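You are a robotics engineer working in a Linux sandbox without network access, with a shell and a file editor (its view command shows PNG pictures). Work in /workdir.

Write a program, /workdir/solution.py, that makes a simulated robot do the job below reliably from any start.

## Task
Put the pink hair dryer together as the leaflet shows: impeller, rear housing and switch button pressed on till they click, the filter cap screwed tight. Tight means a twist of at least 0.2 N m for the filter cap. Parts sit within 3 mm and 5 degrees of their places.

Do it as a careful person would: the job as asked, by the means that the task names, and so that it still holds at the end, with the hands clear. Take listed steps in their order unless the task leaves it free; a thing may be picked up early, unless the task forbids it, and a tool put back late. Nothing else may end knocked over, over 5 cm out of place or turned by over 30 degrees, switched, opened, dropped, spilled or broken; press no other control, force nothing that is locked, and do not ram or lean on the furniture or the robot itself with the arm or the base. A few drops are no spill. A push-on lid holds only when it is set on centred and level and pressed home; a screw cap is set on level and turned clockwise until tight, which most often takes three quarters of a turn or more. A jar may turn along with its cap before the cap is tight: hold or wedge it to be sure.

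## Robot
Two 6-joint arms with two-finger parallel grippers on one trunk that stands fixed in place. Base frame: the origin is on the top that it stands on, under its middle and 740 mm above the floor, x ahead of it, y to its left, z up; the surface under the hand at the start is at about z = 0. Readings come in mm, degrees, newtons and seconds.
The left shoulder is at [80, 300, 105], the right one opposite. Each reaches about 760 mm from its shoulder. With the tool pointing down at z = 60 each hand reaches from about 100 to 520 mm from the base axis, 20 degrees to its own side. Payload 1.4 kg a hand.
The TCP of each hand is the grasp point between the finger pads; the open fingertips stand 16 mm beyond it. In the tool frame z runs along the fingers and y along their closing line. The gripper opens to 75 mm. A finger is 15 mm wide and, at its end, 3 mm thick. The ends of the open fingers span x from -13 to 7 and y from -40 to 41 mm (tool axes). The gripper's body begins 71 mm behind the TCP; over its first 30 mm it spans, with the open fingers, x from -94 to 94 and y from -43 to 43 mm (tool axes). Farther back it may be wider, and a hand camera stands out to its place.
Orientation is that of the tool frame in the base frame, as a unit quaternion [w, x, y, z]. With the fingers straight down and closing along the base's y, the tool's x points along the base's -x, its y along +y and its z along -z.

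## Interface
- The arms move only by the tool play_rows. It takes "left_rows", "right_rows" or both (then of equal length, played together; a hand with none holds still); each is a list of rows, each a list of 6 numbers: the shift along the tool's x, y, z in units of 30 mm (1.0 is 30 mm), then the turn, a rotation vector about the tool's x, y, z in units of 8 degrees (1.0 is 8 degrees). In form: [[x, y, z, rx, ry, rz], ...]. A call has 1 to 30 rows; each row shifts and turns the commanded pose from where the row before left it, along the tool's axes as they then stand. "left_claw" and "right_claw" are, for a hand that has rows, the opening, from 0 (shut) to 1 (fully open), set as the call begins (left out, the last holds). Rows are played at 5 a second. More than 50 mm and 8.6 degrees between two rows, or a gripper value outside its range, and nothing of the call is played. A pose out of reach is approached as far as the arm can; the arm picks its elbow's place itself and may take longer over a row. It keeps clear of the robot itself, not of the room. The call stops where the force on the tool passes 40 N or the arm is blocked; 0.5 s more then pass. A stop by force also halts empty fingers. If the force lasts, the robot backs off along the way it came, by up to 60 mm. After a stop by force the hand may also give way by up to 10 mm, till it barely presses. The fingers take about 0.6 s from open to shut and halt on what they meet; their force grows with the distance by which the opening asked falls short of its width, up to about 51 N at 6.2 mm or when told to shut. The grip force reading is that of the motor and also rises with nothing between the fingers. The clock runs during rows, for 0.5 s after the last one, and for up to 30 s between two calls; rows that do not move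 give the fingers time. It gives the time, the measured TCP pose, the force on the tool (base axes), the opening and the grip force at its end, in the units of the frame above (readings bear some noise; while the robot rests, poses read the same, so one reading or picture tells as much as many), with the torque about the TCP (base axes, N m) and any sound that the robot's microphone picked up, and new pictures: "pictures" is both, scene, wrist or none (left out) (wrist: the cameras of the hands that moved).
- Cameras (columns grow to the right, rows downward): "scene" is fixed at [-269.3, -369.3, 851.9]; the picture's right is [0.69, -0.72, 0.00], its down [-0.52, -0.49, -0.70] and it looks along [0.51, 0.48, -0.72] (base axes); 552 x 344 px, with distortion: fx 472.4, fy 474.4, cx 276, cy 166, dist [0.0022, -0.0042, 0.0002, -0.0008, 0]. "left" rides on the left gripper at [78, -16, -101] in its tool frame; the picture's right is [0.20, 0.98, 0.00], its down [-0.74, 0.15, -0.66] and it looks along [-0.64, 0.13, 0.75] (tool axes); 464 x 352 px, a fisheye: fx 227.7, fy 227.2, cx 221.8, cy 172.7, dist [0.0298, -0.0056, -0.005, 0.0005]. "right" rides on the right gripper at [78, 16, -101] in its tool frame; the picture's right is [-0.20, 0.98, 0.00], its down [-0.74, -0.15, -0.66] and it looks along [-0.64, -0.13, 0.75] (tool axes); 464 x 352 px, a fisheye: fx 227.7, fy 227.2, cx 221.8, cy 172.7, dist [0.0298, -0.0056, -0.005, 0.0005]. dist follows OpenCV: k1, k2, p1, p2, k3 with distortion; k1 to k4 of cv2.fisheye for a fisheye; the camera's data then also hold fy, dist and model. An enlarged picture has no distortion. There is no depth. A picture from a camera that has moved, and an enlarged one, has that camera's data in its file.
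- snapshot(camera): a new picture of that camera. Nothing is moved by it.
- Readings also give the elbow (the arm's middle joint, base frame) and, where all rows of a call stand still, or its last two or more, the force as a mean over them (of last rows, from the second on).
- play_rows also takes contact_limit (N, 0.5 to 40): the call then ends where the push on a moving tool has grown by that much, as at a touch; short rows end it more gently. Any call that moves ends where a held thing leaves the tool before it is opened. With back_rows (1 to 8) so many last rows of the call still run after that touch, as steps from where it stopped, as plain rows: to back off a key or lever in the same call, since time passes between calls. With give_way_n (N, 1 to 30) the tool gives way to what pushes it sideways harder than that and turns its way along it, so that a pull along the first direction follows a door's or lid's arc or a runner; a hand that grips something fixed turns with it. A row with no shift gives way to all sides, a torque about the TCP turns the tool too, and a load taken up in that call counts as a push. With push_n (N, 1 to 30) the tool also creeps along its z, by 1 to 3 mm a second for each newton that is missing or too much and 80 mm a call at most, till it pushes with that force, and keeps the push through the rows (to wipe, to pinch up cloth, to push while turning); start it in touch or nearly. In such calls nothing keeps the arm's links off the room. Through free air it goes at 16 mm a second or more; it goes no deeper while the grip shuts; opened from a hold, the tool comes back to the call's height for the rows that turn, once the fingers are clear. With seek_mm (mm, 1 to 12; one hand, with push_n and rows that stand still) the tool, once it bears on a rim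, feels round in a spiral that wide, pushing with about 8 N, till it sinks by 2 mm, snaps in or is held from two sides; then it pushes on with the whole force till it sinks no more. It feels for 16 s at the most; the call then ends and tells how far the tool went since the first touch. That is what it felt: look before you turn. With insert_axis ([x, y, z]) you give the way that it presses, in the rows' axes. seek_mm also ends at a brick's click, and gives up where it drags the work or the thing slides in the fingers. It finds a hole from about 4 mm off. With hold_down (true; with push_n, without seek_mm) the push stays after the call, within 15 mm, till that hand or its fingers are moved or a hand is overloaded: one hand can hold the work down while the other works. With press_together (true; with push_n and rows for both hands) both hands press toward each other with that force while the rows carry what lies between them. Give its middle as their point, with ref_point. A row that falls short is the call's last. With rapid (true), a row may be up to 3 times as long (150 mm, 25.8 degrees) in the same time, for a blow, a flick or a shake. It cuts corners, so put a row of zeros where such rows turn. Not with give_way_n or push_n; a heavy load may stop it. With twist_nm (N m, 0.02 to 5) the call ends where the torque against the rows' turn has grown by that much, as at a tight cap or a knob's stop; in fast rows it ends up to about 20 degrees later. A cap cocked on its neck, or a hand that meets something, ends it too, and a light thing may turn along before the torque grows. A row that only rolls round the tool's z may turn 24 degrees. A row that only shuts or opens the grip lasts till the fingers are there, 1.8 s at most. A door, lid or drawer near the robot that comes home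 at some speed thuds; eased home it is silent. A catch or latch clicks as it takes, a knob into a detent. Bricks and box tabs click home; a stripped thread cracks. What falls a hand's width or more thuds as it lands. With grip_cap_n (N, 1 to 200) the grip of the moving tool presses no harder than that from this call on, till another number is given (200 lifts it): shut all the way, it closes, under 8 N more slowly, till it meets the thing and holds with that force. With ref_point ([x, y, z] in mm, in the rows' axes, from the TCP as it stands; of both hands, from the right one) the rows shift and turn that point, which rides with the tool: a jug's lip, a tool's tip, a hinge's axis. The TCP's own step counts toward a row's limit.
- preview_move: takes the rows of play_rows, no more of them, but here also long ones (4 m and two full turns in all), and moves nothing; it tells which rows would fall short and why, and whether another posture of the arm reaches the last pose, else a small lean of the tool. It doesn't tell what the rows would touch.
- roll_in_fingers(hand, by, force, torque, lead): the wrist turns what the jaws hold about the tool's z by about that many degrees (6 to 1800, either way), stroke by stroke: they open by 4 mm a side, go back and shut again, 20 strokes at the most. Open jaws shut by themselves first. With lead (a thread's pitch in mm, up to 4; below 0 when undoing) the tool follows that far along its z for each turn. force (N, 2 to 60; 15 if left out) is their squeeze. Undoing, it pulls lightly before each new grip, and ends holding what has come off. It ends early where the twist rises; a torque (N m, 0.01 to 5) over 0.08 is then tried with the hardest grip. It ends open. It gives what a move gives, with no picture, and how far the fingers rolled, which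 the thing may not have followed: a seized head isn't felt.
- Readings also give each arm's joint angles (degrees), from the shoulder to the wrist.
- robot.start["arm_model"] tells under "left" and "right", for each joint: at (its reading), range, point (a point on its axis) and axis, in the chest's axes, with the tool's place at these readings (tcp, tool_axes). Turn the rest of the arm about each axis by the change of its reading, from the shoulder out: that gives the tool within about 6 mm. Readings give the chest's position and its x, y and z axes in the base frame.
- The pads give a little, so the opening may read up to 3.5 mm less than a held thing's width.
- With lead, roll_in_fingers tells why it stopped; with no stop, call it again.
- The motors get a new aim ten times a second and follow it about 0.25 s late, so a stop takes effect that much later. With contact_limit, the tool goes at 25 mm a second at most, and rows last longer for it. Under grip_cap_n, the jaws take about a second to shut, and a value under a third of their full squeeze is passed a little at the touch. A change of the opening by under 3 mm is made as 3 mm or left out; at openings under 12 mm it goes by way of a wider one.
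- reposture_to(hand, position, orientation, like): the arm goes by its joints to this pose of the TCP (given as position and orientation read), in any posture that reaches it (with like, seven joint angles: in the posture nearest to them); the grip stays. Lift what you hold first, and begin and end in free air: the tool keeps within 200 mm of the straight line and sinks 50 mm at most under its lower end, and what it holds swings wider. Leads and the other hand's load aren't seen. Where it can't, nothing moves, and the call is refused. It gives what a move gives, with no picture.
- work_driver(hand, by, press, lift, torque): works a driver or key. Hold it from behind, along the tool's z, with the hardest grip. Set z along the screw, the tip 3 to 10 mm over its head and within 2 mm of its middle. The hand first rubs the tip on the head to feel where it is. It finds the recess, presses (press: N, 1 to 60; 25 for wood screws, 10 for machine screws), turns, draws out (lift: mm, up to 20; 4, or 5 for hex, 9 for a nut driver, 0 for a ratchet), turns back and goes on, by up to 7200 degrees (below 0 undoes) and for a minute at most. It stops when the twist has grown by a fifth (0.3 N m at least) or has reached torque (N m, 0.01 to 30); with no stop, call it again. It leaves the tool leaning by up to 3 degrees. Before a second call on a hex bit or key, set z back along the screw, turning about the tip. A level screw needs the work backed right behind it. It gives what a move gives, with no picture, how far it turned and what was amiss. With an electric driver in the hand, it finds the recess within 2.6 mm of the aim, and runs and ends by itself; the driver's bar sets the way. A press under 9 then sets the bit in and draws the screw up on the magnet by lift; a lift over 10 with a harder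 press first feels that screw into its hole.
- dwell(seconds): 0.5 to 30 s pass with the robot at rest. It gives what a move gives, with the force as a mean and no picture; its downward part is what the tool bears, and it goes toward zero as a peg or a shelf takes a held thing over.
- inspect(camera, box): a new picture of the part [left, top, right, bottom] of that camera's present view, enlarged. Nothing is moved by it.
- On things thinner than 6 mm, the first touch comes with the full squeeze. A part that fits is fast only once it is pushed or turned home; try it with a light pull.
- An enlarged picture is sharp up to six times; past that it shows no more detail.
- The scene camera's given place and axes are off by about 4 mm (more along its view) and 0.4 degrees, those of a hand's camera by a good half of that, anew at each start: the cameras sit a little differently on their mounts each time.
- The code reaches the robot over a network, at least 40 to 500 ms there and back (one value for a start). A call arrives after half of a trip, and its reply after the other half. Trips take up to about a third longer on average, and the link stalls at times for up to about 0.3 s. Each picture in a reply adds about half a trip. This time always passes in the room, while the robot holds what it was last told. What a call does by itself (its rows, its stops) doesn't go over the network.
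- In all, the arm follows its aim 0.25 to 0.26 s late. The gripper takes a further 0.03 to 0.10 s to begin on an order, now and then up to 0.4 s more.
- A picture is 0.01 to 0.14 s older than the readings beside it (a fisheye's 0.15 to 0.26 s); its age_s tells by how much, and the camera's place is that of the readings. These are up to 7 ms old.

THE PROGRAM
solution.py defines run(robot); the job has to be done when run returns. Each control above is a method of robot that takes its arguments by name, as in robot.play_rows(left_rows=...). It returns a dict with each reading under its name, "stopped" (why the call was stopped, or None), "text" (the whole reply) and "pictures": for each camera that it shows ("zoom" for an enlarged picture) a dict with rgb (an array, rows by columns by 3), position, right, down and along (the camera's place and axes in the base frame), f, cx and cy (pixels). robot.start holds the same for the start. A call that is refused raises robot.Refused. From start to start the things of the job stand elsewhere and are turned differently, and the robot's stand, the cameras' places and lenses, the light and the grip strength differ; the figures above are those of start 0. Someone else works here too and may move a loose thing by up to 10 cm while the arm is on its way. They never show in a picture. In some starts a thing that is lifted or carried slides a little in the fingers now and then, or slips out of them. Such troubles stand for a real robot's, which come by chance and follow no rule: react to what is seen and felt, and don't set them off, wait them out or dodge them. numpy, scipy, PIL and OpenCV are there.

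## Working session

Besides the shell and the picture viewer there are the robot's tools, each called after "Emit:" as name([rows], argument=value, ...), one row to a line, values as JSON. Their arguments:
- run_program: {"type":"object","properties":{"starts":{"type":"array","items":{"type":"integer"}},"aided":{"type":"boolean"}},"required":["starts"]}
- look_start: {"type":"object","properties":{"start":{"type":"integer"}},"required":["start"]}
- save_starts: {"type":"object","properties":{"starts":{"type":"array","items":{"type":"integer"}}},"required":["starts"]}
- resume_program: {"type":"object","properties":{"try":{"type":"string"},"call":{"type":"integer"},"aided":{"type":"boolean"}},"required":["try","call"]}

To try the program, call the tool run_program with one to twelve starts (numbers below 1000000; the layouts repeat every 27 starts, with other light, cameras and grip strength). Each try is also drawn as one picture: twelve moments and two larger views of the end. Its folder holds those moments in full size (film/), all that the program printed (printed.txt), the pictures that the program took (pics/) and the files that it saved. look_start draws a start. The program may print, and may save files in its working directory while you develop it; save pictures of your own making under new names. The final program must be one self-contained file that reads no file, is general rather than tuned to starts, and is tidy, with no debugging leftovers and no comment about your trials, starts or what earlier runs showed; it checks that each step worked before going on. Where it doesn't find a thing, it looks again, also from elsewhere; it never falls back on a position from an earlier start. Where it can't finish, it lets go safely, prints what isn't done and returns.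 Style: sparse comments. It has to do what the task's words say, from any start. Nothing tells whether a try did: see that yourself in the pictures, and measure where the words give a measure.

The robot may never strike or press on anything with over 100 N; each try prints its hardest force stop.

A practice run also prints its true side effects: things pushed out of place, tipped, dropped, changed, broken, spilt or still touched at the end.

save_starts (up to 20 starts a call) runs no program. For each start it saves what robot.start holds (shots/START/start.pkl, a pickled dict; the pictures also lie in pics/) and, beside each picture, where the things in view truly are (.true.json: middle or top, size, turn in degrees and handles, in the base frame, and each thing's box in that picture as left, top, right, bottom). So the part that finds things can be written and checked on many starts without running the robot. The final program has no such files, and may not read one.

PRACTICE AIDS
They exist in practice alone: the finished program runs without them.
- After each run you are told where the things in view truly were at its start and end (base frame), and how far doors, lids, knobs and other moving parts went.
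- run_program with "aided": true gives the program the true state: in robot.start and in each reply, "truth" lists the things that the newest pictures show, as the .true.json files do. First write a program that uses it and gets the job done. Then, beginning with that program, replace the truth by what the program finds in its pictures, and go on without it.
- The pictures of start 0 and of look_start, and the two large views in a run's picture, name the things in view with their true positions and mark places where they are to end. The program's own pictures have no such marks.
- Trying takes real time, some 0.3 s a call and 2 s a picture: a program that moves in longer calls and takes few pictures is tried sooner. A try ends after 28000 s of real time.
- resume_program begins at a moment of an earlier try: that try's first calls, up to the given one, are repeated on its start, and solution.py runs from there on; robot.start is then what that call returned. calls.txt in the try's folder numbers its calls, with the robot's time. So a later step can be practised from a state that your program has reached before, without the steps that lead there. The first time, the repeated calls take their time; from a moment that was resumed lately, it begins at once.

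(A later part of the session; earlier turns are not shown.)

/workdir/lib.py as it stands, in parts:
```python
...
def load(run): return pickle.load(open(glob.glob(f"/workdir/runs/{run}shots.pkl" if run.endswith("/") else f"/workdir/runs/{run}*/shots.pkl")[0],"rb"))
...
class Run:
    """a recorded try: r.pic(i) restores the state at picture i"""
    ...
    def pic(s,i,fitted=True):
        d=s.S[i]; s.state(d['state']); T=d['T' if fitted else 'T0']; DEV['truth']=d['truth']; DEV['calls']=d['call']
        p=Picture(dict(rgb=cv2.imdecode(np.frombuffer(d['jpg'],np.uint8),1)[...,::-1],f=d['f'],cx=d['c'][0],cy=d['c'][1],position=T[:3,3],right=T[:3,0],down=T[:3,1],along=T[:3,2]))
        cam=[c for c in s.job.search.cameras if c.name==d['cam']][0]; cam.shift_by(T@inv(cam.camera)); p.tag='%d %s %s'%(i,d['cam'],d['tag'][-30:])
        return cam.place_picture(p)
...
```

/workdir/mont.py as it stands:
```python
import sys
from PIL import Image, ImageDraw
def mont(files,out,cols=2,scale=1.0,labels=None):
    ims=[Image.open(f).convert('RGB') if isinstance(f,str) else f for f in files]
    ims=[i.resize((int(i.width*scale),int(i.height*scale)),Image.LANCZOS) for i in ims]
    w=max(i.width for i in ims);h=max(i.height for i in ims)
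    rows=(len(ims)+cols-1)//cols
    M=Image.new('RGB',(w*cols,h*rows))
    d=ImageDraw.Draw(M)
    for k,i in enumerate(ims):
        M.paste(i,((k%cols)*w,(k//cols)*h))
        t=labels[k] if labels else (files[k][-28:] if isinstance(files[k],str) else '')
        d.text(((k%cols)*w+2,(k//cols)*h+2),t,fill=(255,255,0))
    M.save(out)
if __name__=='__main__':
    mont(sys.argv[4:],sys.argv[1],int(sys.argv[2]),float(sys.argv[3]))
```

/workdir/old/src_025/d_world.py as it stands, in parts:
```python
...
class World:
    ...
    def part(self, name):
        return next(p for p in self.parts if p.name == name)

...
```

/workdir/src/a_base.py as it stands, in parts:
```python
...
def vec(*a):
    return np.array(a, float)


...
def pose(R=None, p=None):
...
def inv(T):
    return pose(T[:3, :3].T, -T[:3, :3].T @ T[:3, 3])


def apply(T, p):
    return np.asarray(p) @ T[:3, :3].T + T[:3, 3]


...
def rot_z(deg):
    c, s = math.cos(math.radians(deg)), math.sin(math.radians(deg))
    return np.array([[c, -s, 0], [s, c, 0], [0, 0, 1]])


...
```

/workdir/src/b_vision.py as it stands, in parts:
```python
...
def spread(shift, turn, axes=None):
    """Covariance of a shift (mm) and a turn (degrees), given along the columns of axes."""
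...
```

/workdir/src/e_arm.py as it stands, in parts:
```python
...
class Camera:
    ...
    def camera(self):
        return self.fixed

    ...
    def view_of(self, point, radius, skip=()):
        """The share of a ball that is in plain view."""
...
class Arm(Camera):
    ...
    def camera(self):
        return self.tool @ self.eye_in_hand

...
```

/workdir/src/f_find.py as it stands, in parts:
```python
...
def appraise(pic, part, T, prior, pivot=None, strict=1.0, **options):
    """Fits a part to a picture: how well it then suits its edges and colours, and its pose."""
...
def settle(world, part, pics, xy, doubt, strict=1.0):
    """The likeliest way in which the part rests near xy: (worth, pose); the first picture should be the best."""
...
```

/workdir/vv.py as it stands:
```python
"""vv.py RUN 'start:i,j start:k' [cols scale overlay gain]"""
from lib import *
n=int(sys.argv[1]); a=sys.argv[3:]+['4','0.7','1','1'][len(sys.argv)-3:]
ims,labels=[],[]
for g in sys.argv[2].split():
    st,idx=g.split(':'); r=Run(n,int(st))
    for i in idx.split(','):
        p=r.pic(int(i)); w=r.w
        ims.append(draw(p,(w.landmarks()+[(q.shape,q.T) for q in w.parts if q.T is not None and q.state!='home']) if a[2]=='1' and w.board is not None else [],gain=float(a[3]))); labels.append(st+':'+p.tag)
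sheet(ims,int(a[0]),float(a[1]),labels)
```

```bash
cd /workdir && cat lib.py; ls shots | tr '\n' ' '; grep -n -E 'FETCH|TROUBLE|found|look|closed|checkpoint' runs/028_start88/log.txt | cut -c1-260 | sed -n 8,70p
```

```text
import glob,pickle,json,time,sys,os
for f in sorted(glob.glob('/workdir/src/*.py'))+['/workdir/exp/dev3.py']: exec(compile(open(f).read(),f,'exec'))
from PIL import Image
from mont import mont
def load(run): return pickle.load(open(glob.glob(f"/workdir/runs/{run}shots.pkl" if run.endswith("/") else f"/workdir/runs/{run}*/shots.pkl")[0],"rb"))
def draw(pic,placed,k=1,im=None,col=None,gain=1.0):
    im=cv2.resize(np.clip(pic.rgb*gain,0,255).astype(np.uint8),None,fx=k,fy=k,interpolation=cv2.INTER_CUBIC) if im is None else im
    if not placed: return im
    t=Trace(pic,placed,np.zeros(3),6)
    if len(t.w)<2: return im
    t.scan(4); at,w=t.match(np.zeros(len(t.w)),1.2)
    for u,a in zip(t.uv,w):
        cv2.circle(im,tuple(int(x) for x in np.rint(((u+0.5)*k-0.5)*8)),8,col or ((0,255,0) if a>0.4 else (255,0,0)),-1,cv2.LINE_AA,3)
    return im
def sheet(ims,cols,scale=1.0,labels=None,out='view/a.png'):
    mont([Image.fromarray(i) for i in ims],'/workdir/'+out,cols,scale,labels or ['']*len(ims))
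def truth(start):
    return {t['name']:t for t in json.load(open(f'/workdir/shots/{start}/pics/000_scene.true.json'))['things']}
class Run:
    """a recorded try: r.pic(i) restores the state at picture i"""
    def __init__(s,n,start):
        d=load('%03d_start%d/'%(n,start)); s.S=d['shots']; s.points=d['points']; s.d=d
        class R: pass
        r=R(); r.start=d['start']; s.job=Job(r); s.w=s.job.world
    def state(s,st):
        import copy
        restore_state(s.job,copy.deepcopy(st)); DEV['world']=s.w
    def pic(s,i,fitted=True):
        d=s.S[i]; s.state(d['state']); T=d['T' if fitted else 'T0']; DEV['truth']=d['truth']; DEV['calls']=d['call']
        p=Picture(dict(rgb=cv2.imdecode(np.frombuffer(d['jpg'],np.uint8),1)[...,::-1],f=d['f'],cx=d['c'][0],cy=d['c'][1],position=T[:3,3],right=T[:3,0],down=T[:3,1],along=T[:3,2]))
        cam=[c for c in s.job.search.cameras if c.name==d['cam']][0]; cam.shift_by(T@inv(cam.camera)); p.tag='%d %s %s'%(i,d['cam'],d['tag'][-30:])
        return cam.place_picture(p)
    def show(s,idx,cols=4,scale=0.7,overlay=True,gain=1.0):
        ims,labels=[],[]
        for i in idx:
            p=s.pic(i); w=s.w
            ims.append(draw(p,(w.landmarks()+[(q.shape,q.T) for q in w.parts if q.T is not None and q.state!='home']) if overlay and w.board is not None else [],gain=gain)); labels.append(p.tag)
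        sheet(ims,cols,scale,labels)
0 1 10 11 12 13 2 3 4 5 6 7 8 9 168:c256 p201 -- checkpoint t=399 cpu=225 real=742
169:c256 p201 FETCH mica liner None (4.16 left h54 lean20 world20 az6 open75 cost0.1 [207.2 6.31 14.0] [0.00 0.00 1.00] left h54 lean20 world20 az3 open75 cost0.0)
174:c263 p206    look 1.00 (0.68 0.83 0.91) [0.71 -0.07 1.14 0.22 0.39 -0.01] tilt 0/0 err [1.41 -2.14 -0.53]
176:c265 p207    look 1.01 (0.68 0.84 0.89) [0.95 -0.64 -0.16 0.13 0.00 -0.01] tilt 0/0 err [2.12 -2.21 0.61]
177:c267 p208    look 1.02 (0.69 0.83 0.88) [-0.44 -0.69 0.07 0.14 0.06 -0.02] tilt 0/0 err [3.07 -2.85 0.45]
186:c275 p208   closed 49.90 22.80 [0.32 -1.54 0.47] [4.08 0.37 5.38] tilt 0/0 err [2.62 -3.54 0.52] old
193:c287 p214 -- checkpoint t=448 cpu=233 real=811
194:c287 p214 FETCH mica liner (0.08 right h54 lean25 world25 az-4 open75 cost0.1) False
199:c294 p219    look 1.10 (0.75 0.87 0.91) [-1.36 -0.70 0.42 -0.05 0.05 0.03] tilt 1/0 err [1.24 0.06 -0.65]
200:c296 p220    look 1.06 (0.72 0.85 0.89) [0.64 0.61 0.88 0.63 -0.02 0.02] tilt 0/0 err [-0.12 -0.63 -0.22]
201:c298 p221    look 1.02 (0.69 0.88 0.88) [-0.45 -0.24 0.06 0.56 0.10 0.02] tilt 0/0 err [0.52 -0.02 0.66]
209:c306 p221   closed 49.90 21.90 [0.29 -0.15 0.54] [0.91 0.10 -0.07] tilt 0/0 err [0.06 -0.26 0.72] old
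211:c310 p224 -- checkpoint t=472 cpu=234 real=838
245:c338 p235 -- checkpoint t=501 cpu=236 real=891
249:c340 p237 -- checkpoint t=501 cpu=236 real=893
406:c579 p423 TROUBLE the heater core is not to be found
407:c579 p423 -- checkpoint t=899 cpu=448 real=1534
416:c593 p436  found heater core 0.72 tilt 36/90 err [433.3 -85.3 15.4]
417:c593 p436 -- checkpoint t=907 cpu=461 real=1567
418:c593 p436 FETCH heater core False None
419:c593 p436 TROUBLE no hand can take the heater core where it lies
420:c593 p436 -- checkpoint t=907 cpu=580 real=1686
478:c685 p512  found heater core 0.72 tilt 30/90 err [419.7 -87.6 18.1]
479:c685 p512 -- checkpoint t=1086 cpu=674 real=1992
480:c685 p512 FETCH heater core False (9.79 right h26 lean55 world25 az20 open68 cost3.7 [444.0 -397.6 14.0] [0.00 0.00 1.00] right h26 lean55 world55 az15 open68 cost1.7)
485:c692 p517    look 0.74 (0.48 0.39 0.59) [6.58 -9.07 -0.60 -0.26 -0.21 -4.15] tilt 30/90 err [419.7 -87.6 18.1]
487:c692 p517 -- checkpoint t=1113 cpu=680 real=2013
488:c692 p517 FETCH heater core False None
489:c692 p517 TROUBLE no hand can take the heater core where it lies
490:c692 p517 -- checkpoint t=1113 cpu=801 real=2137
498:c706 p530  found heater core 0.75 tilt 36/90 err [436.1 -88.3 15.7]
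499:c706 p530 -- checkpoint t=1148 cpu=815 real=2184
500:c706 p530 FETCH heater core False None
501:c706 p530 TROUBLE no hand can take the heater core where it lies
502:c706 p530 -- checkpoint t=1148 cpu=936 real=2310
509:c718 p542  found heater core 0.74 tilt 37/90 err [429.5 -84.2 16.4]
510:c718 p542 -- checkpoint t=1148 cpu=949 real=2352
511:c718 p542 FETCH heater core False None
512:c718 p542 TROUBLE no hand can take the heater core where it lies
513:c718 p542 -- checkpoint t=1148 cpu=1072 real=2476
520:c730 p554  found heater core 0.71 tilt 36/90 err [433.0 -85.6 15.5]
521:c730 p554 -- checkpoint t=1148 cpu=1085 real=2515
522:c730 p554 FETCH heater core False None
523:c730 p554 TROUBLE no hand can take the heater core where it lies
524:c730 p554 -- checkpoint t=1148 cpu=1211 real=2641
531:c742 p566  found heater core 0.70 tilt 34/90 err [432.3 -85.0 15.6]
532:c742 p566 -- checkpoint t=1148 cpu=1225 real=2686
533:c742 p566 FETCH heater core False None
534:c742 p566 TROUBLE no hand can take the heater core where it lies
535:c742 p566 -- checkpoint t=1148 cpu=1348 real=2810
555:c773 p593  found heater core 0.70 tilt 95/90 err [455.9 -95.1 1.00]
556:c773 p593 -- checkpoint t=1346 cpu=1381 real=2896
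557:c773 p593 FETCH heater core False None
558:c773 p593 TROUBLE no hand can take the heater core where it lies
559:c773 p593 -- checkpoint t=1346 cpu=1504 real=3020
568:c786 p605  found heater core 0.70 tilt 35/90 err [435.1 -88.3 15.3]
569:c786 p605 -- checkpoint t=1389 cpu=1517 real=3064
570:c786 p605 FETCH heater core False None
571:c786 p605 TROUBLE no hand can take the heater core where it lies
572:c786 p605 -- checkpoint t=1389 cpu=1639 real=3186
603:c838 p649  found heater core 0.69 tilt 32/90 err [420.9 -82.6 16.8]
604:c838 p649 -- checkpoint t=1498 cpu=1693 real=3327
605:c838 p649 FETCH heater core False (12.78 right h26 lean55 world23 az21 open68 cost6.5 [444.0 -397.6 14.0] [0.00 0.00 1.00] right h26 lean55 world55 az-1 open68 cost1.3)
```

```bash
cd /workdir && cat src/h_search.py src/f_find.py
```

```text
# ---------------------------------------------------------------- looking round

class Search:
    LOOKOUTS = [vec(back, elbow, 84, 90, 0) for back, elbow in ((-20, 85), (-5, 70), (10, 55))]

    def __init__(self, robot, world):
        self.world, self.scene = world, Camera(robot, "scene", world)
        self.cameras = world.arms + [self.scene]

    def survey(self):
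        world = self.world
        self.find_board()
        pics = self.overview()
        for arm in world.arms:
            arm.find_fingers()
            sights = []
            for turn in (0, 25, 50):
                arm.travel(arm.drawn_in(turn, self.LOOKOUTS))
                sights.append(arm.sight())
            if not any(sights):
                raise Trouble("the %s hand's camera does not make out the board" % arm.side)
            pics += filter(None, sights)
            arm.choose_parks()
            arm.rest()
        self.find_leaflet(pics)
        by_clarity = sorted(world.parts, key=lambda p: -p.clarity * p.size)
        for part in by_clarity:
            self.examine(part, pics, move=False)
        for part in by_clarity:
            if part.state == "lost" and not self.examine(part, pics, move=True):
                self.comb(part, pics)

    def find_board(self):
        world, scene = self.world, self.scene
        whole = scene.picture([0, 0, *scene.size])
        board, doubt = find_board([whole], 6), 7
        for turn in (0, 25, 50):
            if turn == 0 or board is None:
                for arm in world.arms:
                    arm.must(arm.follow(joint_line(arm.sign, arm.q, np.r_[turn, self.LOOKOUTS[turn > 0]], 28, 6.5)))
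            if board is None:
                board, doubt = find_board([arm.picture(arm.WIDE) for arm in world.arms], 25), 25
        if board is None:
            raise Trouble("the board with the dryer body is not to be seen")
        world.set_board(board)
        for arm in world.arms:
            arm.P[arm.BASE, arm.BASE] = spread([doubt, doubt, 1.5], [0.2, 0.2, doubt / 9])
        fit = Fit([whole], world.landmarks(), board[:3, 3], spread([doubt, doubt, 7], [0.5, 0.5, doubt / 9]))
        scene.shift_by(inv(fit.M))

    def find_leaflet(self, pics):
        T = self.world.leaflet
        fit = Fit(pics, [(LEAFLET, T)], T[:3, 3], spread([8, 3, 0.5], [0.2, 0.2, 0.6], T[:3, :3]))
        if fit.score > 0.4 and fit.count > 40:
            self.world.leaflet = shifted(T, T[:3, 0] * (untwist(fit.M, T[:3, 3])[:3] @ T[:3, 0]))

    def overview(self):
        pics = [self.scene.zoom(apply(self.world.board, vec(x, -20, 20)), 250) for x in (-170, 170)]
        self.scene.tan_count = 0
        for pic in pics:
            self.scene.learn_colour(pic)
        return pics

    def find(self, part):
        for arm in self.world.arms:
            arm.rest()
        pics = self.overview() + list(filter(None, (arm.sight() for arm in self.world.arms)))
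        if not (self.examine(part, pics, move=False) or self.examine(part, pics, move=True) or self.comb(part, pics)):
            part.last_seen = None
            raise Trouble("the %s is not to be found" % part.name)

    def muster(self, but, pic=None):
        """Tells whether the other loose parts lie where they did; one that was once missed in error is left out."""
        others = [p for p in self.world.parts if p.state == "loose" and p is not but
                  and (p.last_seen is None or norm(p.middle - p.last_seen) > 6)]
        pics = self.overview() + [pic] * bool(pic) if others else []

        def gone(part):
            views = [p for p in pics if p.inside(p.project(part.middle)[0], 5)[0]
                     and p.source.view_of(part.middle, part.radius, [part.shape]) > 0.7]
            if not views or max(colour_match(p, part, part.T) for p in views) > 0.6 * part.hue:
                return False
            return appraise(views[0].source.zoom(part.middle, part.size + 22), part, part.T, spread(3, 2), strict=0.3)[0] < 0.55

        moved = list(filter(gone, others))
        for part in moved:
            note("  moved", part.name)  #dbg
            part.lose()
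            self.examine(part, pics, move=False)
        return not moved

    def comb(self, part, pics):
        """Looks at one region after another from near by, those least seen so far first."""
        world = self.world
        regions = apply(world.board, np.array([(x, y, 15.0) for x in (-270, -90, 90, 270) for y in (-230, -60, 120)]))
        around = np.mgrid[-80:81:20, -80:81:20, 10:11].reshape(3, -1).T

        def known(point):
            P = point + around
            seen = np.mean([pic.inside(pic.project(P)[0]) & unblocked(P, pic.eye, pic.blockers + world.blockers()) for pic in pics])
            return seen + (0 if part.last_seen is None else norm(point - part.last_seen) / 200)

        for point in sorted(regions, key=known):
            arm = self.go_see(point, 300)
            if arm:
                view = [arm.sight() or arm.picture(arm.WIDE)]
                if self.examine(part, view, move=False) or self.examine(part, view, move=True):
                    return True
        return False

    def go_see(self, point, distance, arms=()):
        """Brings a hand's camera to where it sees a point; tells which arm's, if any."""
        for arm in sorted(arms or self.world.arms, key=lambda a: abs(norm(a.root - point) - 400)):
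            arm.other.rest()
            q = arm.viewpoint(point, distance)
            if q is not None:
                arm.travel(q)
                return arm
        return None

    def close_ups(self, part, point):
        def merit(camera):
            view = camera.view_of(point, part.size)
            return (view > 0.5) * view ** 2 * camera.lens["f"] / norm(camera.camera[:3, 3] - point)

        return [c.zoom(point, part.size + 22) for c in sorted(filter(merit, self.cameras), key=merit, reverse=True)[:2]]

    def examine(self, part, pics, move):
        """Takes close-ups of what may be the part in some wide pictures; tells whether it was among them."""
        world, best = self.world, (0.0, None, None, None)
        rivals = [p for p in world.parts if p is not part and p.state == "lost" and p.colour == part.colour]
        for point, hint in candidates(world, part, pics)[:2 if move else 4]:
            if move:
                arm = hint > 0.15 and self.go_see(point, 240)
                if not arm:
                    continue
                arm.sight()
            views = self.close_ups(part, point)
            if views:
                best = max(best, (*settle(world, part, views, point, 8), views, point), key=lambda b: b[0])
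            note("  examine", part.name, move, point, hint, [v.source.name for v in views], best[0])  #dbg
            if best[0] > 0.85:
                break
        worth, T, views, point = best
        if worth < 0.68 or worth < 0.85 and any(settle(world, p, views, point, 8)[0] > worth for p in rivals):
            return False
        part.rest_at(T)
        note(" found", part.name, worth, versus(part))  #dbg
        return True


# ---------------------------------------------------------------- finding things

def find_board(pics, slack_mm):
    """The board's pose from pictures whose own poses are known to about slack_mm, or None."""
    grid = np.mgrid[160:661:20, -340:341:20, 0:360:6].reshape(3, -1).T.astype(float)
    poses = many_twists(np.c_[grid[:, :2], np.zeros((len(grid), 3)), np.radians(grid[:, 2])], np.zeros(3))
    worth = sum(np.concatenate([board_likeness(p, chunk) for chunk in np.array_split(poses, 8)]) for p in pics)
    fits = []
    for _ in range(3):
        k = worth.argmax()
        worth[(np.abs(grid[:, :2] - grid[k, :2]).max(1) < 50) & (np.cos(np.radians(grid[:, 2] - grid[k, 2])) > 0.95)] = -99
        T = poses[k]
        prior = spread([10 + slack_mm, 10 + slack_mm, slack_mm], [slack_mm / 12, slack_mm / 12, 3])
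        for pic in pics:
            placed = [(BOARD, T), (BODY, T @ BODY_ON_BOARD)]
            start = rough_motion(pic, T, T[:3, 3], prior)
            fit = Fit([pic], placed, T[:3, 3], prior, start, (0.6, 0.3))
            fits.append((fit.score * min(1.0, fit.seen / 0.5), fit.M @ T, pic))
    score, T, pic = max(fits, key=lambda f: f[0])
    if score < 0.45:
        return None
    return pose(rot_z(math.degrees(math.atan2(T[1, 0], T[0, 0]))), T[:3, 3] * (1, 1, 0))


# Brightness, blueness and redness of each material against the board's own colour: means, then spreads.
PAINTS = {"board": (-0.1, 0.0, 0.0, 0.24, 0.04, 0.02), "table": (-0.47, -0.11, 0.14, 0.25, 0.07, 0.035),
          "olive": (-0.68, -0.09, -0.015, 0.3, 0.07, 0.03), "black": (-1.1, 0.25, 0.01, 0.28, 0.12, 0.04),
          "white": (0.02, 0.3, 0.0, 0.3, 0.08, 0.035), "pink": (-0.27, 0.24, 0.55, 0.27, 0.09, 0.1),
          "teal": (-0.25, 0.64, -0.4, 0.27, 0.12, 0.09)}


def paint_shares(pic):
    """For each material, how likely each pixel is to show it."""
    if pic.shares is None:
        v = pic.tones(1.2) - pic.source.tan.astype(np.float32)
        v = np.dstack([v[..., 0], v[..., 2], v[..., 1] + 0.5 * v[..., 2]])
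        odds = {name: (1 + (((v - np.float32(p[:3])) / np.float32(p[3:])) ** 2).sum(2) / 5) ** -4 / float(np.prod(p[3:]))
                for name, p in PAINTS.items()}
        total = sum(odds.values()) + 0.3
        pic.shares = {name: o / total for name, o in odds.items()}
    return pic.shares


def paint_map(pic, part):
    shares = paint_shares(pic)
    return sum(w * shares[name] for name, w in part.paint.items())


def blob_worth(pic, part, P):
    """How much the picture shows the part's colour at each of these middles and not round them."""
    D = P - pic.eye
    D /= np.linalg.norm(D, axis=1, keepdims=True)
    side = np.cross(D, UP)
    side /= np.linalg.norm(side, axis=1, keepdims=True) + 1e-9
    tall = 0.9 * (part.radius * np.abs(D[:, 2]) + part.height / 2 * np.hypot(D[:, 0], D[:, 1]))
    u, v = part.radius * side, tall[:, None] * np.cross(side, D)
    means = []
    for sizes, image in (((0.3, 0.7), paint_map(pic, part)), ((1.55,), paint_shares(pic)[part.colour])):
        ring = [(s * math.cos(a), s * math.sin(a)) for s in sizes for a in np.arange(10) * math.pi / 5 + s]
        Q = np.stack([P + c * u + s * v for c, s in ring], 1)
        means.append(lookup(image, np.clip(pic.project(Q.reshape(-1, 3))[0], -1, 2000).reshape(len(P), -1, 2)).mean(1))
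    return means[0] - 0.8 * means[1]


def candidates(world, part, pics):
    """Places where the pictures show something of the part's colour and size, the likeliest first."""
    grid = np.mgrid[-420:421:5, -330:301:5].reshape(2, -1).T.astype(float)
    P = apply(world.board, np.c_[grid, BOARD_TOP * (np.abs(grid) < BOARD_HALF).all(1) + 0.45 * part.height])
    P = P[(P[:, 0] > -60) & (P[:, 0] < 800)]
    views = [(pic, *pic.project(P)) for pic in pics]
    hint = np.max([np.where(pic.inside(uv) & (X[:, 2] > 30), lookup(cv2.blur(paint_map(pic, part), (5, 5)), np.clip(
        uv[:, None], -1, 2000)[:32000])[:, 0], 0) for pic, uv, X in views], axis=0)
    P = P[hint > 0.25]
    if len(P):
        P = P[(world.obstacles(skip=[part]).room(P) > 0.4 * min(part.radius, part.height / 2))
              & (np.linalg.norm((P - world.body[:3, 3])[:, :2], axis=1) > 40)]
    if not len(P):
        return []
    total, weight = np.zeros(len(P)), np.full(len(P), 0.6)
    for pic in pics:
        uv, X = pic.project(P)
        seen = pic.inside(uv, 4) & (X[:, 2] > 30)
        seen[seen] = unblocked(P[seen], pic.eye, [b for b in pic.blockers if b[0] is not part.shape])
        if seen.any():
            w = np.clip(part.radius * pic.f / X[seen, 2] / 8, 0.2, 1)
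            total[seen] += w * blob_worth(pic, part, P[seen])
            weight[seen] += w
    worth, out = total / weight, []
    if part.last_seen is not None:
        worth *= 0.5 + 0.7 / (1 + (np.linalg.norm((P - part.last_seen)[:, :2], axis=1) / 200) ** 4)
    while worth.max() > 0.08 and len(out) < 4:
        k = worth.argmax()
        out.append((P[k], worth[k]))
        worth[np.linalg.norm(P - P[k], axis=1) < part.radius + 12] = 0
    return out


def leaning(direction, tilt):
    return unit(direction) * math.sin(math.radians(tilt)) + UP * math.cos(math.radians(tilt))


def resting(world, part, xy, axis, spin=0.0):
    """The pose of a part with this axis that rests with its middle over xy."""
    R = swing(UP, axis) if axis[2] > -0.99 else rot_y(180)
    R = R @ rot_z(spin)
    low = ((part.corners - UP * part.height / 2) @ R[2]).min()
    middle = vec(xy[0], xy[1], world.level(np.r_[xy[:2], 0]) - low)
    return pose(R, middle - R[:, 2] * part.height / 2)


def postures(world, part, xy, doubt):
    """Groups of the ways that a part can rest near xy, the commonest first: (pose, its spread, odds against it)."""
    spins = np.arange(0, 360 / part.fold, 28) if part.fold else [0]
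    on_board = apply(inv(world.board), np.r_[xy[:2], 0])[:2]
    beyond = np.abs(on_board) - BOARD_HALF

    def group(axes, tilt, turn, odds, xy=xy):
        out = []
        for axis in axes:
            across = cross(axis, UP) if abs(axis[2]) < 0.99 else vec(1, 0, 0)
            frame = np.c_[unit(across), cross(axis, unit(across)), axis]
            C = spread([doubt, doubt, 0.6 + tilt / 5], 1)
            C[3:, 3:] = spread(1, [tilt, turn, 14 if part.fold else 1], frame)[3:, 3:]
            out += [(resting(world, part, xy, axis, spin), C, odds) for spin in spins]
        return out

    def across_edge(by):
        k = beyond.argmax()
        return xy[:2] + world.board[:2, k] * np.sign(on_board[k]) * (by - beyond[k])

    first = group([UP], 0.5, 0.5, 0)
    if 0 < beyond.max() < 10:
        first = group([UP], 0.5, 0.5, 0, across_edge(-1))
    if -10 < beyond.max() < part.radius + 12:
        outward = world.board[:3, :2] @ (np.sign(on_board) * (np.maximum(beyond - beyond.max() + 15, 0)))
        first += group([leaning(outward, t) for t in (17, 27, 37)], 5, 5, 0.02, across_edge(max(1, beyond.max())))
    ways = [rot_z(a)[:, 0] for a in range(0, 180 if part.reversible else 360, 30)]
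    rest = group([leaning(d, part.lying) for d in ways], 2, 13, 0.04)
    return [first, rest + ([] if part.reversible else group([-UP], 0.5, 0.5, 0.15 if part.screws else 0.04))]


def colour_match(pic, part, T):
    """The share of the part's outline that has its colour, less some for its colour outside it."""
    middle, reach = apply(T, UP * part.height / 2), 1.3 * part.size
    d = unit(middle - pic.eye)
    u = unit(cross(d, UP))
    g = np.mgrid[-1:1:27j, -1:1:27j].reshape(2, -1).T
    P = middle + reach * g[np.hypot(*g.T) <= 1] @ np.array([u, cross(u, d)])
    D, uv = P - pic.eye, pic.project(P)[0]
    t = part.shape.hits(np.tile(apply(inv(T), pic.eye), (len(P), 1)), D @ T[:3, :3])
    t = np.where(np.isfinite(t), t, 9).min(1)
    on = t < 9
    seen = pic.inside(uv) & unblocked(pic.eye + D * np.where(on, t, 1 - reach / norm(middle - pic.eye))[:, None],
                                      pic.eye, [b for b in pic.blockers if b[0] is not part.shape])
    if (on & seen).sum() < 10:
        return 0.0
    fill = lookup(paint_map(pic, part), uv[on & seen, None]).mean()
    spill = lookup(paint_shares(pic)[part.colour], uv[seen, None])[~on[seen]].sum() / (on & seen).sum()
    return float(fill - 0.25 * min(spill, 1.5))


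def appraise(pic, part, T, prior, pivot=None, strict=1.0, **options):
    """Fits a part to a picture: how well it then suits its edges and colours, and its pose."""
    fit = Fit([pic], [(part.shape, T)], apply(T, UP * part.height / 2) if pivot is None else pivot, prior, **options)
    T = fit.M @ T
    colour = colour_match(pic, part, T)
    pic.dbg = fit.score, colour, fit.seen  #dbg
    return fit.score / part.clarity * min(1.0, max(0.0, colour / (strict * part.hue))) * min(1.0, fit.seen / (strict * 0.45)), T


def settle(world, part, pics, xy, doubt, strict=1.0):
    """The likeliest way in which the part rests near xy: (worth, pose); the first picture should be the best."""
    best = (0.0, None)
    for group in postures(world, part, xy, doubt):
        tried = []
        for T, prior, odds in group:
            worth, T = appraise(pics[0], part, T, prior, strict=strict, spacing=10.0 if len(group) > 20 else 7.0)
            odds += 0.04 * max(0.0, world.hover(part, T) - 2)
            tried.append((worth - odds, T, prior * 0.15 + spread([2, 2, 1], 1), odds))
        for worth, T, prior, odds in sorted(tried, key=lambda t: -t[0])[:3]:
            others = [appraise(p, part, T, prior) for p in pics[1:]]
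            worth = np.mean([worth] + [w - odds - 0.015 * min(10.0, max(0.0, gap(T, U)[0] - 4)) for w, U in others])
            best = max(best, (worth, T), key=lambda b: b[0])
        if best[0] > 0.8 and part.height > 2 * part.radius - 5 > 20:
            break
    return best
```

```bash
cd /workdir && cat > t50.py <<'E'
from lib import *
for n,s in ((21,7),(21,34),(25,61),(28,88),(26,58),(28,85),(21,4)):
    d=load('%03d_start%d/'%(n,s)); t={}
    for sh in d['shots'][:14]:
        for k,v in sh['truth'].items():
            if v and k not in t: t[k]=v
    b=t['dryer board']; B=inv(pose(rot_z(b['yaw']),vec(*b['centre'][:2],0)))
    print(s,'board',b['centre'][:2],b['yaw'],' '.join('%s(%d,%d,%d t%s)'%(k.split()[0][:4] if k[0]!='d' else k.split()[1][:4],*apply(B,vec(*v['centre'])),v['tilt']) for k,v in sorted(t.items()) if 'board' not in k and 'leaf' not in k and 'body' not in k))
E
python t50.py; cat t36.py | head -70; python - <<'E'
import json
print(json.dumps(json.load(open('/workdir/shots/7/pics/000_scene.true.json')))[:900])
E
```

```text
7 board [360.0, -163.0] -39.0 impe(55,-106,25 t0) moto(-240,-111,37 t0) filt(180,69,24 t0) heat(-331,-21,21 t90) lint(-90,81,22 t0) mica(-137,-160,44 t0) rear(70,99,52 t0) swit(-108,-39,22 t0)
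34 board [360.0, -163.0] -39.0 impe(55,-106,25 t0) moto(-240,-111,37 t0) filt(180,69,24 t0) heat(-331,-21,21 t90) lint(-90,81,22 t0) mica(-137,-160,44 t0) rear(70,99,52 t0) swit(-108,-39,22 t0)
61 board [360.0, -163.0] -39.0 impe(55,-106,25 t0) moto(-240,-111,37 t0) filt(180,69,24 t0) heat(-331,-21,21 t90) lint(-90,81,22 t0) mica(-137,-160,44 t0) rear(70,99,52 t0) swit(-108,-39,22 t0)
88 board [360.0, -163.0] -39.0 impe(55,-106,25 t0) moto(-240,-111,37 t0) filt(180,69,24 t0) heat(-331,-21,21 t90) lint(-90,81,22 t0) mica(-137,-160,44 t0) rear(70,99,52 t0) swit(-108,-39,22 t0)
58 board [389.0, -106.0] -38.0 impe(-179,-113,25 t0) moto(-126,-17,37 t0) filt(174,95,24 t0) heat(-62,-116,43 t0) lint(266,82,22 t0) mica(-327,-70,25 t90) rear(36,100,52 t0) swit(-7,-121,22 t0)
85 board [389.0, -106.0] -38.0 impe(-179,-113,25 t0) moto(-126,-17,37 t0) filt(174,95,24 t0) heat(-62,-116,43 t0) lint(266,82,22 t0) mica(-327,-70,25 t90) rear(36,100,52 t0) swit(-7,-121,22 t0)
4 board [389.0, -106.0] -38.0 impe(-179,-113,25 t0) moto(-126,-17,37 t0) filt(174,95,24 t0) heat(-62,-116,43 t0) lint(266,82,22 t0) mica(-327,-70,25 t90) rear(36,100,52 t0) swit(-7,-121,22 t0)
from lib import *
rng=np.random.default_rng(int(sys.argv[1]))
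runs={s:Run(21,s) for s in (0,3,4,5,6,7,10,38,39)}
t00=time.time()
while time.time()-t00<3300:
    s=int(rng.choice(list(runs))); r=runs[s]; r.state(r.points[0][1]); w=r.w
    for a in w.arms: a.choose_parks()
    k=int(rng.integers(8)); p=w.parts[k]
    for q in w.parts[:k]: q.T=w.home(q); q.state='home'
    things=w.obstacles(skip=[p])
    for _ in range(200):
        xy=(p.middle+rng.uniform()*(w.home(p)[:3,3]-p.middle))[:2]+rng.normal(size=2)*45
        u=rng.uniform(); flat=p.height<p.radius
        axis=UP if u<(0.7 if flat else 0.3) else -UP if flat or u>0.9 and k in(4,7) else leaning(rot_z(rng.uniform(0,360))[:,0],p.lying)
        T=resting(w,p,xy,axis)
        if things.room(np.vstack([apply(T,p.corners),apply(T,UP*p.height/2)])).min()>-0.5 and np.abs(np.abs(apply(inv(w.board),np.r_[xy,0])[:2])-BOARD_HALF).min()>5 and norm(xy-w.body[:2,3])>45: break
    p.rest_at(T); t0=time.time(); main=r.job.hands.main
    for daring in (False,True):
        P=Planner(w,p,main,daring); direct=p.tilt<4 and P.direct(p.T); move=not direct and P.detour()
        if direct or move: break
    n=sum(len(P.grasps(a,p.T)) for a in w.arms) if not(direct or move) else ''
    print(s,p.name.split()[-1],'tilt%d'%p.tilt,apply(inv(w.board),p.middle)[:2].round(),'room%d'%things.room_across(apply(T,p.corners)).min(),'daring'*daring,'direct%.0f'%direct[0] if direct else 'move%.0f'%P.dbg if move else 'FAIL',n,'%ds'%(time.time()-t0),flush=True)
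{"time_s": 0.0, "things": [{"name": "mica liner", "centre": [152.0, -201.0, 44.0], "size": [51.0, 51.0, 60.0], "yaw": -139.0, "tilt": 0, "foot_top_z": [14.0, 74.0], "box": [254, 233, 281, 272]}, {"name": "heater core", "centre": [89.0, 29.0, 21.0], "size": [44.0, 44.0, 57.0], "yaw": 59.0, "tilt": 90, "foot_top_z": [-9.0, 52.0], "box": [133, 272, 162, 301]}, {"name": "dryer motor", "centre": [103.0, -99.0, 37.0], "size": [51.0, 51.0, 46.0], "yaw": 54.0, "tilt": 0, "foot_top_z": [14.0, 60.0], "box": [201, 269, 228, 297]}, {"name": "lint filter", "centre": [341.0, -43.0, 22.0], "size": [42.0, 42.0, 16.0], "yaw": 6.0, "tilt": 0, "foot_top_z": [14.0, 30.0], "box": [187, 183, 206, 200]}, {"name": "dryer impeller", "centre": [336.0, -281.0, 25.0], "size": [50.0, 49.0, 22.0], "yaw": -71.0, "tilt": 0, "foot_top_z": [14.0, 36.0], "box": [290, 182, 310, 200]}, {"name": "rear housing", "centre": [47
```

```bash
cd /workdir && python vv.py 28 '88:44,52,53,54,161,168,169,170' 4 0.7 0; grep -n -E 'examine heater core \w+ \[(8|9|10)[0-9]\.[0-9] (1|2|3)' runs/028_start88/log.txt | cut -c1-150
```

```text
49:c60 p44   examine heater core False [92.6 16.9 25.7] 0.38 (scene) 0.46
58:c73 p54   examine heater core True [92.6 16.9 25.7] 0.38 (right scene) 0.58
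142:c208 p161   examine heater core False [91.9 23.9 25.7] 0.46 (scene) 0.30
147:c218 p170   examine heater core True [91.9 23.9 25.7] 0.46 (right scene) 0.61
279:c386 p275   examine heater core False [82.3 12.3 25.7] 0.26 (scene) 0.41
289:c398 p283   examine heater core True [82.3 12.3 25.7] 0.26 (right scene) 0.58
341:c482 p348   examine heater core False [91.9 23.9 25.7] 0.47 (scene) 0.27
346:c492 p357   examine heater core True [91.9 23.9 25.7] 0.47 (right scene) 0.58
```

View /workdir/view/a.png

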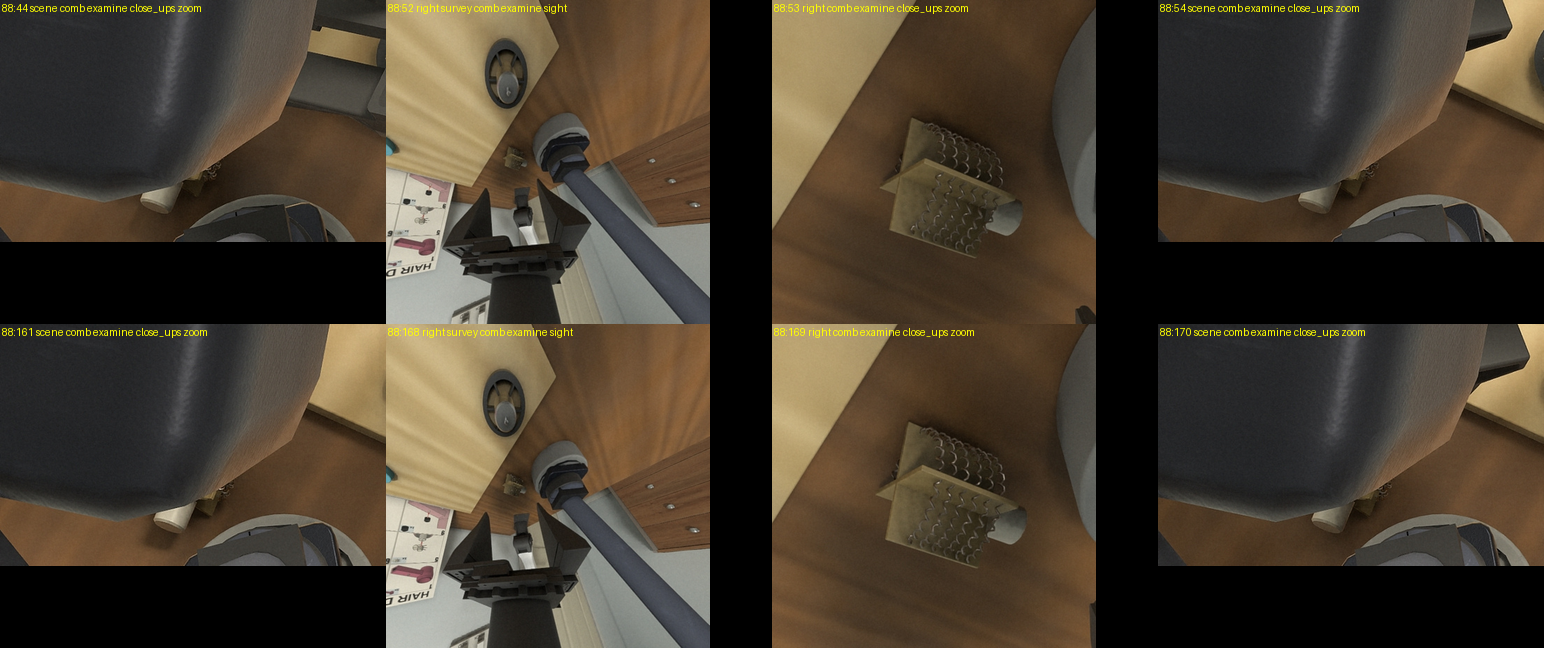

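```bash
cd /workdir && cat src/e_arm.py | sed -n 1,175p
```

```text
# ---------------------------------------------------------------- cameras and arms

class Trouble(Exception):
    pass


def halo(point, radius, eye):
    """A ring of points round a point, facing the eye."""
    d = unit(point - eye)
    u = unit(cross(d, UP))
    a = np.arange(12)[:, None] * math.pi / 6
    return point + radius * (np.cos(a) * u + np.sin(a) * cross(d, u))


class Camera:
    """The fixed camera; the arms inherit its ways of taking pictures."""

    def __init__(self, robot, name, world):
        self.robot, self.name, self.world = robot, name, world
        self.lens = robot.start["pictures"][name]
        self.size = np.array(self.lens["rgb"].shape[1::-1])
        self.fixed = Picture(self.lens).read
        self.tan, self.tan_count = vec(5.0, 0.22, -0.43), 0

    @property
    def camera(self):
        return self.fixed

    def blockers(self, own_hand=True):
        arms = self.world.arms
        balls = np.vstack([a.balls(a.q) for a in arms if a is not self] + [STAND_BALLS])
        hands = [(hand_shape(round(a.width)), a.tool) for a in arms if own_hand or a is not self]
        return self.world.blockers() + hands + [(Balls(balls[balls[:, 3] > 17] * (1, 1, 1, 0.85)), np.eye(4))]

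    def pixels(self, P):
        X = apply(inv(self.camera), P)
        r = np.hypot(X[:, 0], X[:, 1]) + 1e-9
        if self.lens.get("model") == "fisheye":
            t = np.arctan2(r, X[:, 2])
            scale = t * (1 + sum(k * t ** (2 * i + 2) for i, k in enumerate(self.lens["dist"]))) / r
        else:
            scale = 1 / np.maximum(X[:, 2], 1)
        return vec(self.lens["cx"], self.lens["cy"]) + self.lens["f"] * scale[:, None] * X[:, :2]

    def view_of(self, point, radius, skip=()):
        """The share of a ball that is in plain view."""
        eye = self.camera[:3, 3]
        P = np.vstack([halo(point, 0.7 * radius, eye), point])
        P[:, 2] = np.maximum(P[:, 2], min(point[2], BOARD_TOP + 2))
        px = self.pixels(P)
        blockers = [b for b in self.blockers() if b[0] not in skip]
        return float((((px > 0) & (px < self.size)).all(1) & unblocked(P, eye, blockers)).mean())

    def learn_colour(self, pic):
        P = apply(self.world.board, np.c_[np.mgrid[-260:261:20, -150:151:20].reshape(2, -1).T, np.full(432, BOARD_TOP + 1)])
        uv, X = pic.project(P)
        seen = pic.inside(uv) & (X[:, 2] > 20) & unblocked(P, pic.eye, pic.blockers)
        if seen.sum() > max(25, self.tan_count):
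            self.tan, self.tan_count = np.median(lookup(pic.tones(1.6), uv[seen, None])[:, 0], 0), seen.sum()

    def place_picture(self, pic):
        pic.T, pic.blockers, pic.source = self.camera, self.blockers(), self
        return pic

    def picture(self, box):
        pic = Picture(self.robot.inspect(camera=self.name, box=[int(round(v)) for v in box])["pictures"]["zoom"])
        self.read_pose(pic.read)
        return keep(self.place_picture(pic))  #dbg
        return self.place_picture(pic)

    def read_pose(self, T):
        """The fixed camera has nothing to learn from the pose given with a picture."""

    def shift_by(self, M):
        self.fixed = M @ self.fixed

    def focus(self, point, radius, placed, depth_doubt=1.5):
        """A picture of a place, with the camera's pose corrected by the known things there; sure, if they show."""
        pic = self.zoom(point, radius)
        prior = spread([1.5, 1.5, depth_doubt], 0.35, swing(UP, point - pic.eye))
        fit = Fit([pic], placed, point, prior)
        note("   focus", self.name, fit.score, fit.count, untwist(fit.M, point) * DEG)  #dbg
        if fit.score < 0.46:
            wide = Fit([pic], placed, point, 16 * prior)
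            note("   focus", self.name, wide.score, wide.count, untwist(wide.M, point) * DEG)  #dbg
            if wide.score > max(fit.score + 0.05, 0.42) + 3 / (wide.count + 1):
                fit = wide
        pic.sure = fit.score > 0.37 and fit.count > 15
        if pic.sure:
            self.shift_by(inv(fit.M))
        return self.place_picture(pic)

    def zoom(self, point, radius):
        px = self.pixels(halo(point, radius, self.camera[:3, 3]))
        low = np.clip(px.min(0), 0, self.size - 30)
        return self.picture(np.r_[low, np.clip(px.max(0), low + 30, self.size)])


def joint_twists(points, axes, pivot):
    """Shift of the pivot and turn of the tool for one degree of each joint, as columns."""
    return np.radians(np.c_[np.cross(axes, pivot - points), axes].T)


def gravity_torques(T, points, axes):
    centres = np.array([(points[1] + points[2]) / 2, (points[2] + points[3]) / 2, points[4],
                        apply(T, vec(-44, 0, -165)), apply(T, vec(-40, 0, -85))])
    masses = np.triu(np.tile(vec(1.4, 1.0, 0.45, 0.4, 0.7), (6, 1)), -1)
    arm = masses @ centres - masses.sum(1)[:, None] * points
    return 9.81e-3 * (arm[:, 0] * axes[:, 1] - arm[:, 1] * axes[:, 0])


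class Arm(Camera):
    """One arm. Its readings differ from where it truly is by joint offsets, sag, backlash, the place of
    its base and of its camera, and a rest that changes as it moves: x holds them all, P their covariance."""

    OFFSET, SAG, LASH, REST, BASE, MOUNT = (slice(6 * i, 6 * i + 6) for i in range(6))
    REST_SPREAD = vec(0.12, 0.15, 0.15, 0.25, 0.3, 0.3)
    STIFFNESS = vec(80, 80, 80, 10, 10, 10) / 1.17
    SHOULDER = np.eye(6)[1]
    WIDE = [40, 0, 420, 200]
    DRAWN_IN = [vec(back, elbow, 84, 90, 0) for back, elbow in ((-40, 88), (-25, 78), (-10, 66), (5, 55))]

    def __init__(self, robot, side, world):
        super().__init__(robot, side, world)
        self.side, self.sign = side, 1 if side == "left" else -1
        self.root = vec(60, 300 * self.sign, 105)
        self.x, self.way = np.zeros(36), np.zeros(6)
        self.x[self.SAG] = 0, 0.03, 0.25, 0.25, 1.0, 0.5
        self.x[self.LASH] = -0.17, -0.04, -0.03, -0.02, -0.11, -0.08
        self.P = np.diag(np.r_[[2.5] * 6, 0.01, 0.06, 0.1, 0.3, 0.5, 0.5, [0.02] * 6, self.REST_SPREAD,
                               5, 5, 2, np.radians([0.2, 0.2, 0.7]), [2] * 3, np.radians([0.3] * 3)] ** 2)
        self.band = vec(0.4, 0.9, 1.05, 1.0, 0.7, 0.65)
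        self.take(robot.start)
        self.aim, self.doubt = self.q.copy(), np.full(6, 0.3)
        self.mount = self.given_mount = inv(forward(self.sign, self.q)[0]) @ self.fixed
        self.local, self.held, self.in_hand, self.parks, self.retreat = np.eye(4), None, None, [self.q.copy()], []
        world.arms.append(self)

    @property
    def other(self):
        return next(a for a in self.world.arms if a is not self)

    def take(self, reply):
        q = np.delete(reply[self.side + "_joint angles"], 2)
        T, points, axes = forward(self.sign, q)
        J = joint_twists(points, axes, T[:3, 3])[:3]
        q += J.T @ np.linalg.solve(J @ J.T + 6 * np.eye(3), reply[self.side + "_position"] - T[:3, 3])
        self.q, self.reply = q, reply
        self.width = reply[self.side + "_width"]
        self.world.heard += str(reply.get("heard") or "")
        self.force = np.array(reply.get(self.side + "_mean force", reply[self.side + "_force"]))

    def read_pose(self, T):
        q = inverse(self.sign, T @ inv(self.given_mount))
        if q is not None and np.abs(q - self.q).max() < 3:
            self.q = q
            self.note_held()

    # where the arm truly is

    @property
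    def play(self):
        """The side of its backlash that each joint is on."""
        return np.clip((self.aim - self.q) / (0.5 * self.band), -1, 1)

    def bend(self, q, play):
        x = self.x
        return x[self.OFFSET] + x[self.SAG] * gravity_torques(*forward(self.sign, q)) + x[self.LASH] * play + x[self.REST]

    @property
    def base(self):
        return self.local @ twist(self.x[self.BASE], self.root)
```

```bash
cd /workdir && cat > t51.py <<'E'
from lib import *
r=Run(28,88)
for i,j,pt in ((53,54,(92.6,16.9,25.7)),(169,170,(91.9,23.9,25.7))):
    a,b=r.pic(i),r.pic(j); p=r.w.part('heater core'); pt=vec(*pt)
    w,T=settle(r.w,p,[a],pt,8); appraise(a,p,T,spread(1,1)); print('first',w,a.dbg)
    w2,T2=appraise(b,p,T,spread(3,2)); print('scene',w2,b.dbg, 'view',b.source.view_of(pt,p.size), b.source.camera[:3,3])
E
python t51.py; grep -n 'HEAD\|POST' src/*.py | head; python vv.py 28 '88:435,436,511,512,517,0' 3 0.8 1
```

```text
first 0.9287366135212701 (np.float64(0.6291632648878065), 0.6275660884686005, np.float64(0.9061390352982834))
scene 0.22716931735454043 (np.float64(0.20488954680616234), 0.39698987305164335, np.float64(0.3676112782450872)) view 0.6923076923076923 [-267.16  -75.62  913.42]
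first 0.9504983560665285 (np.float64(0.6390644913815486), 0.5866595949882116, np.float64(0.9059249891498845))
scene 0.26038178785831756 (np.float64(0.21433654074116698), 0.4133536463434046, np.float64(0.38683966508876394)) view 0.6923076923076923 [-267.16  -75.62  913.42]
```

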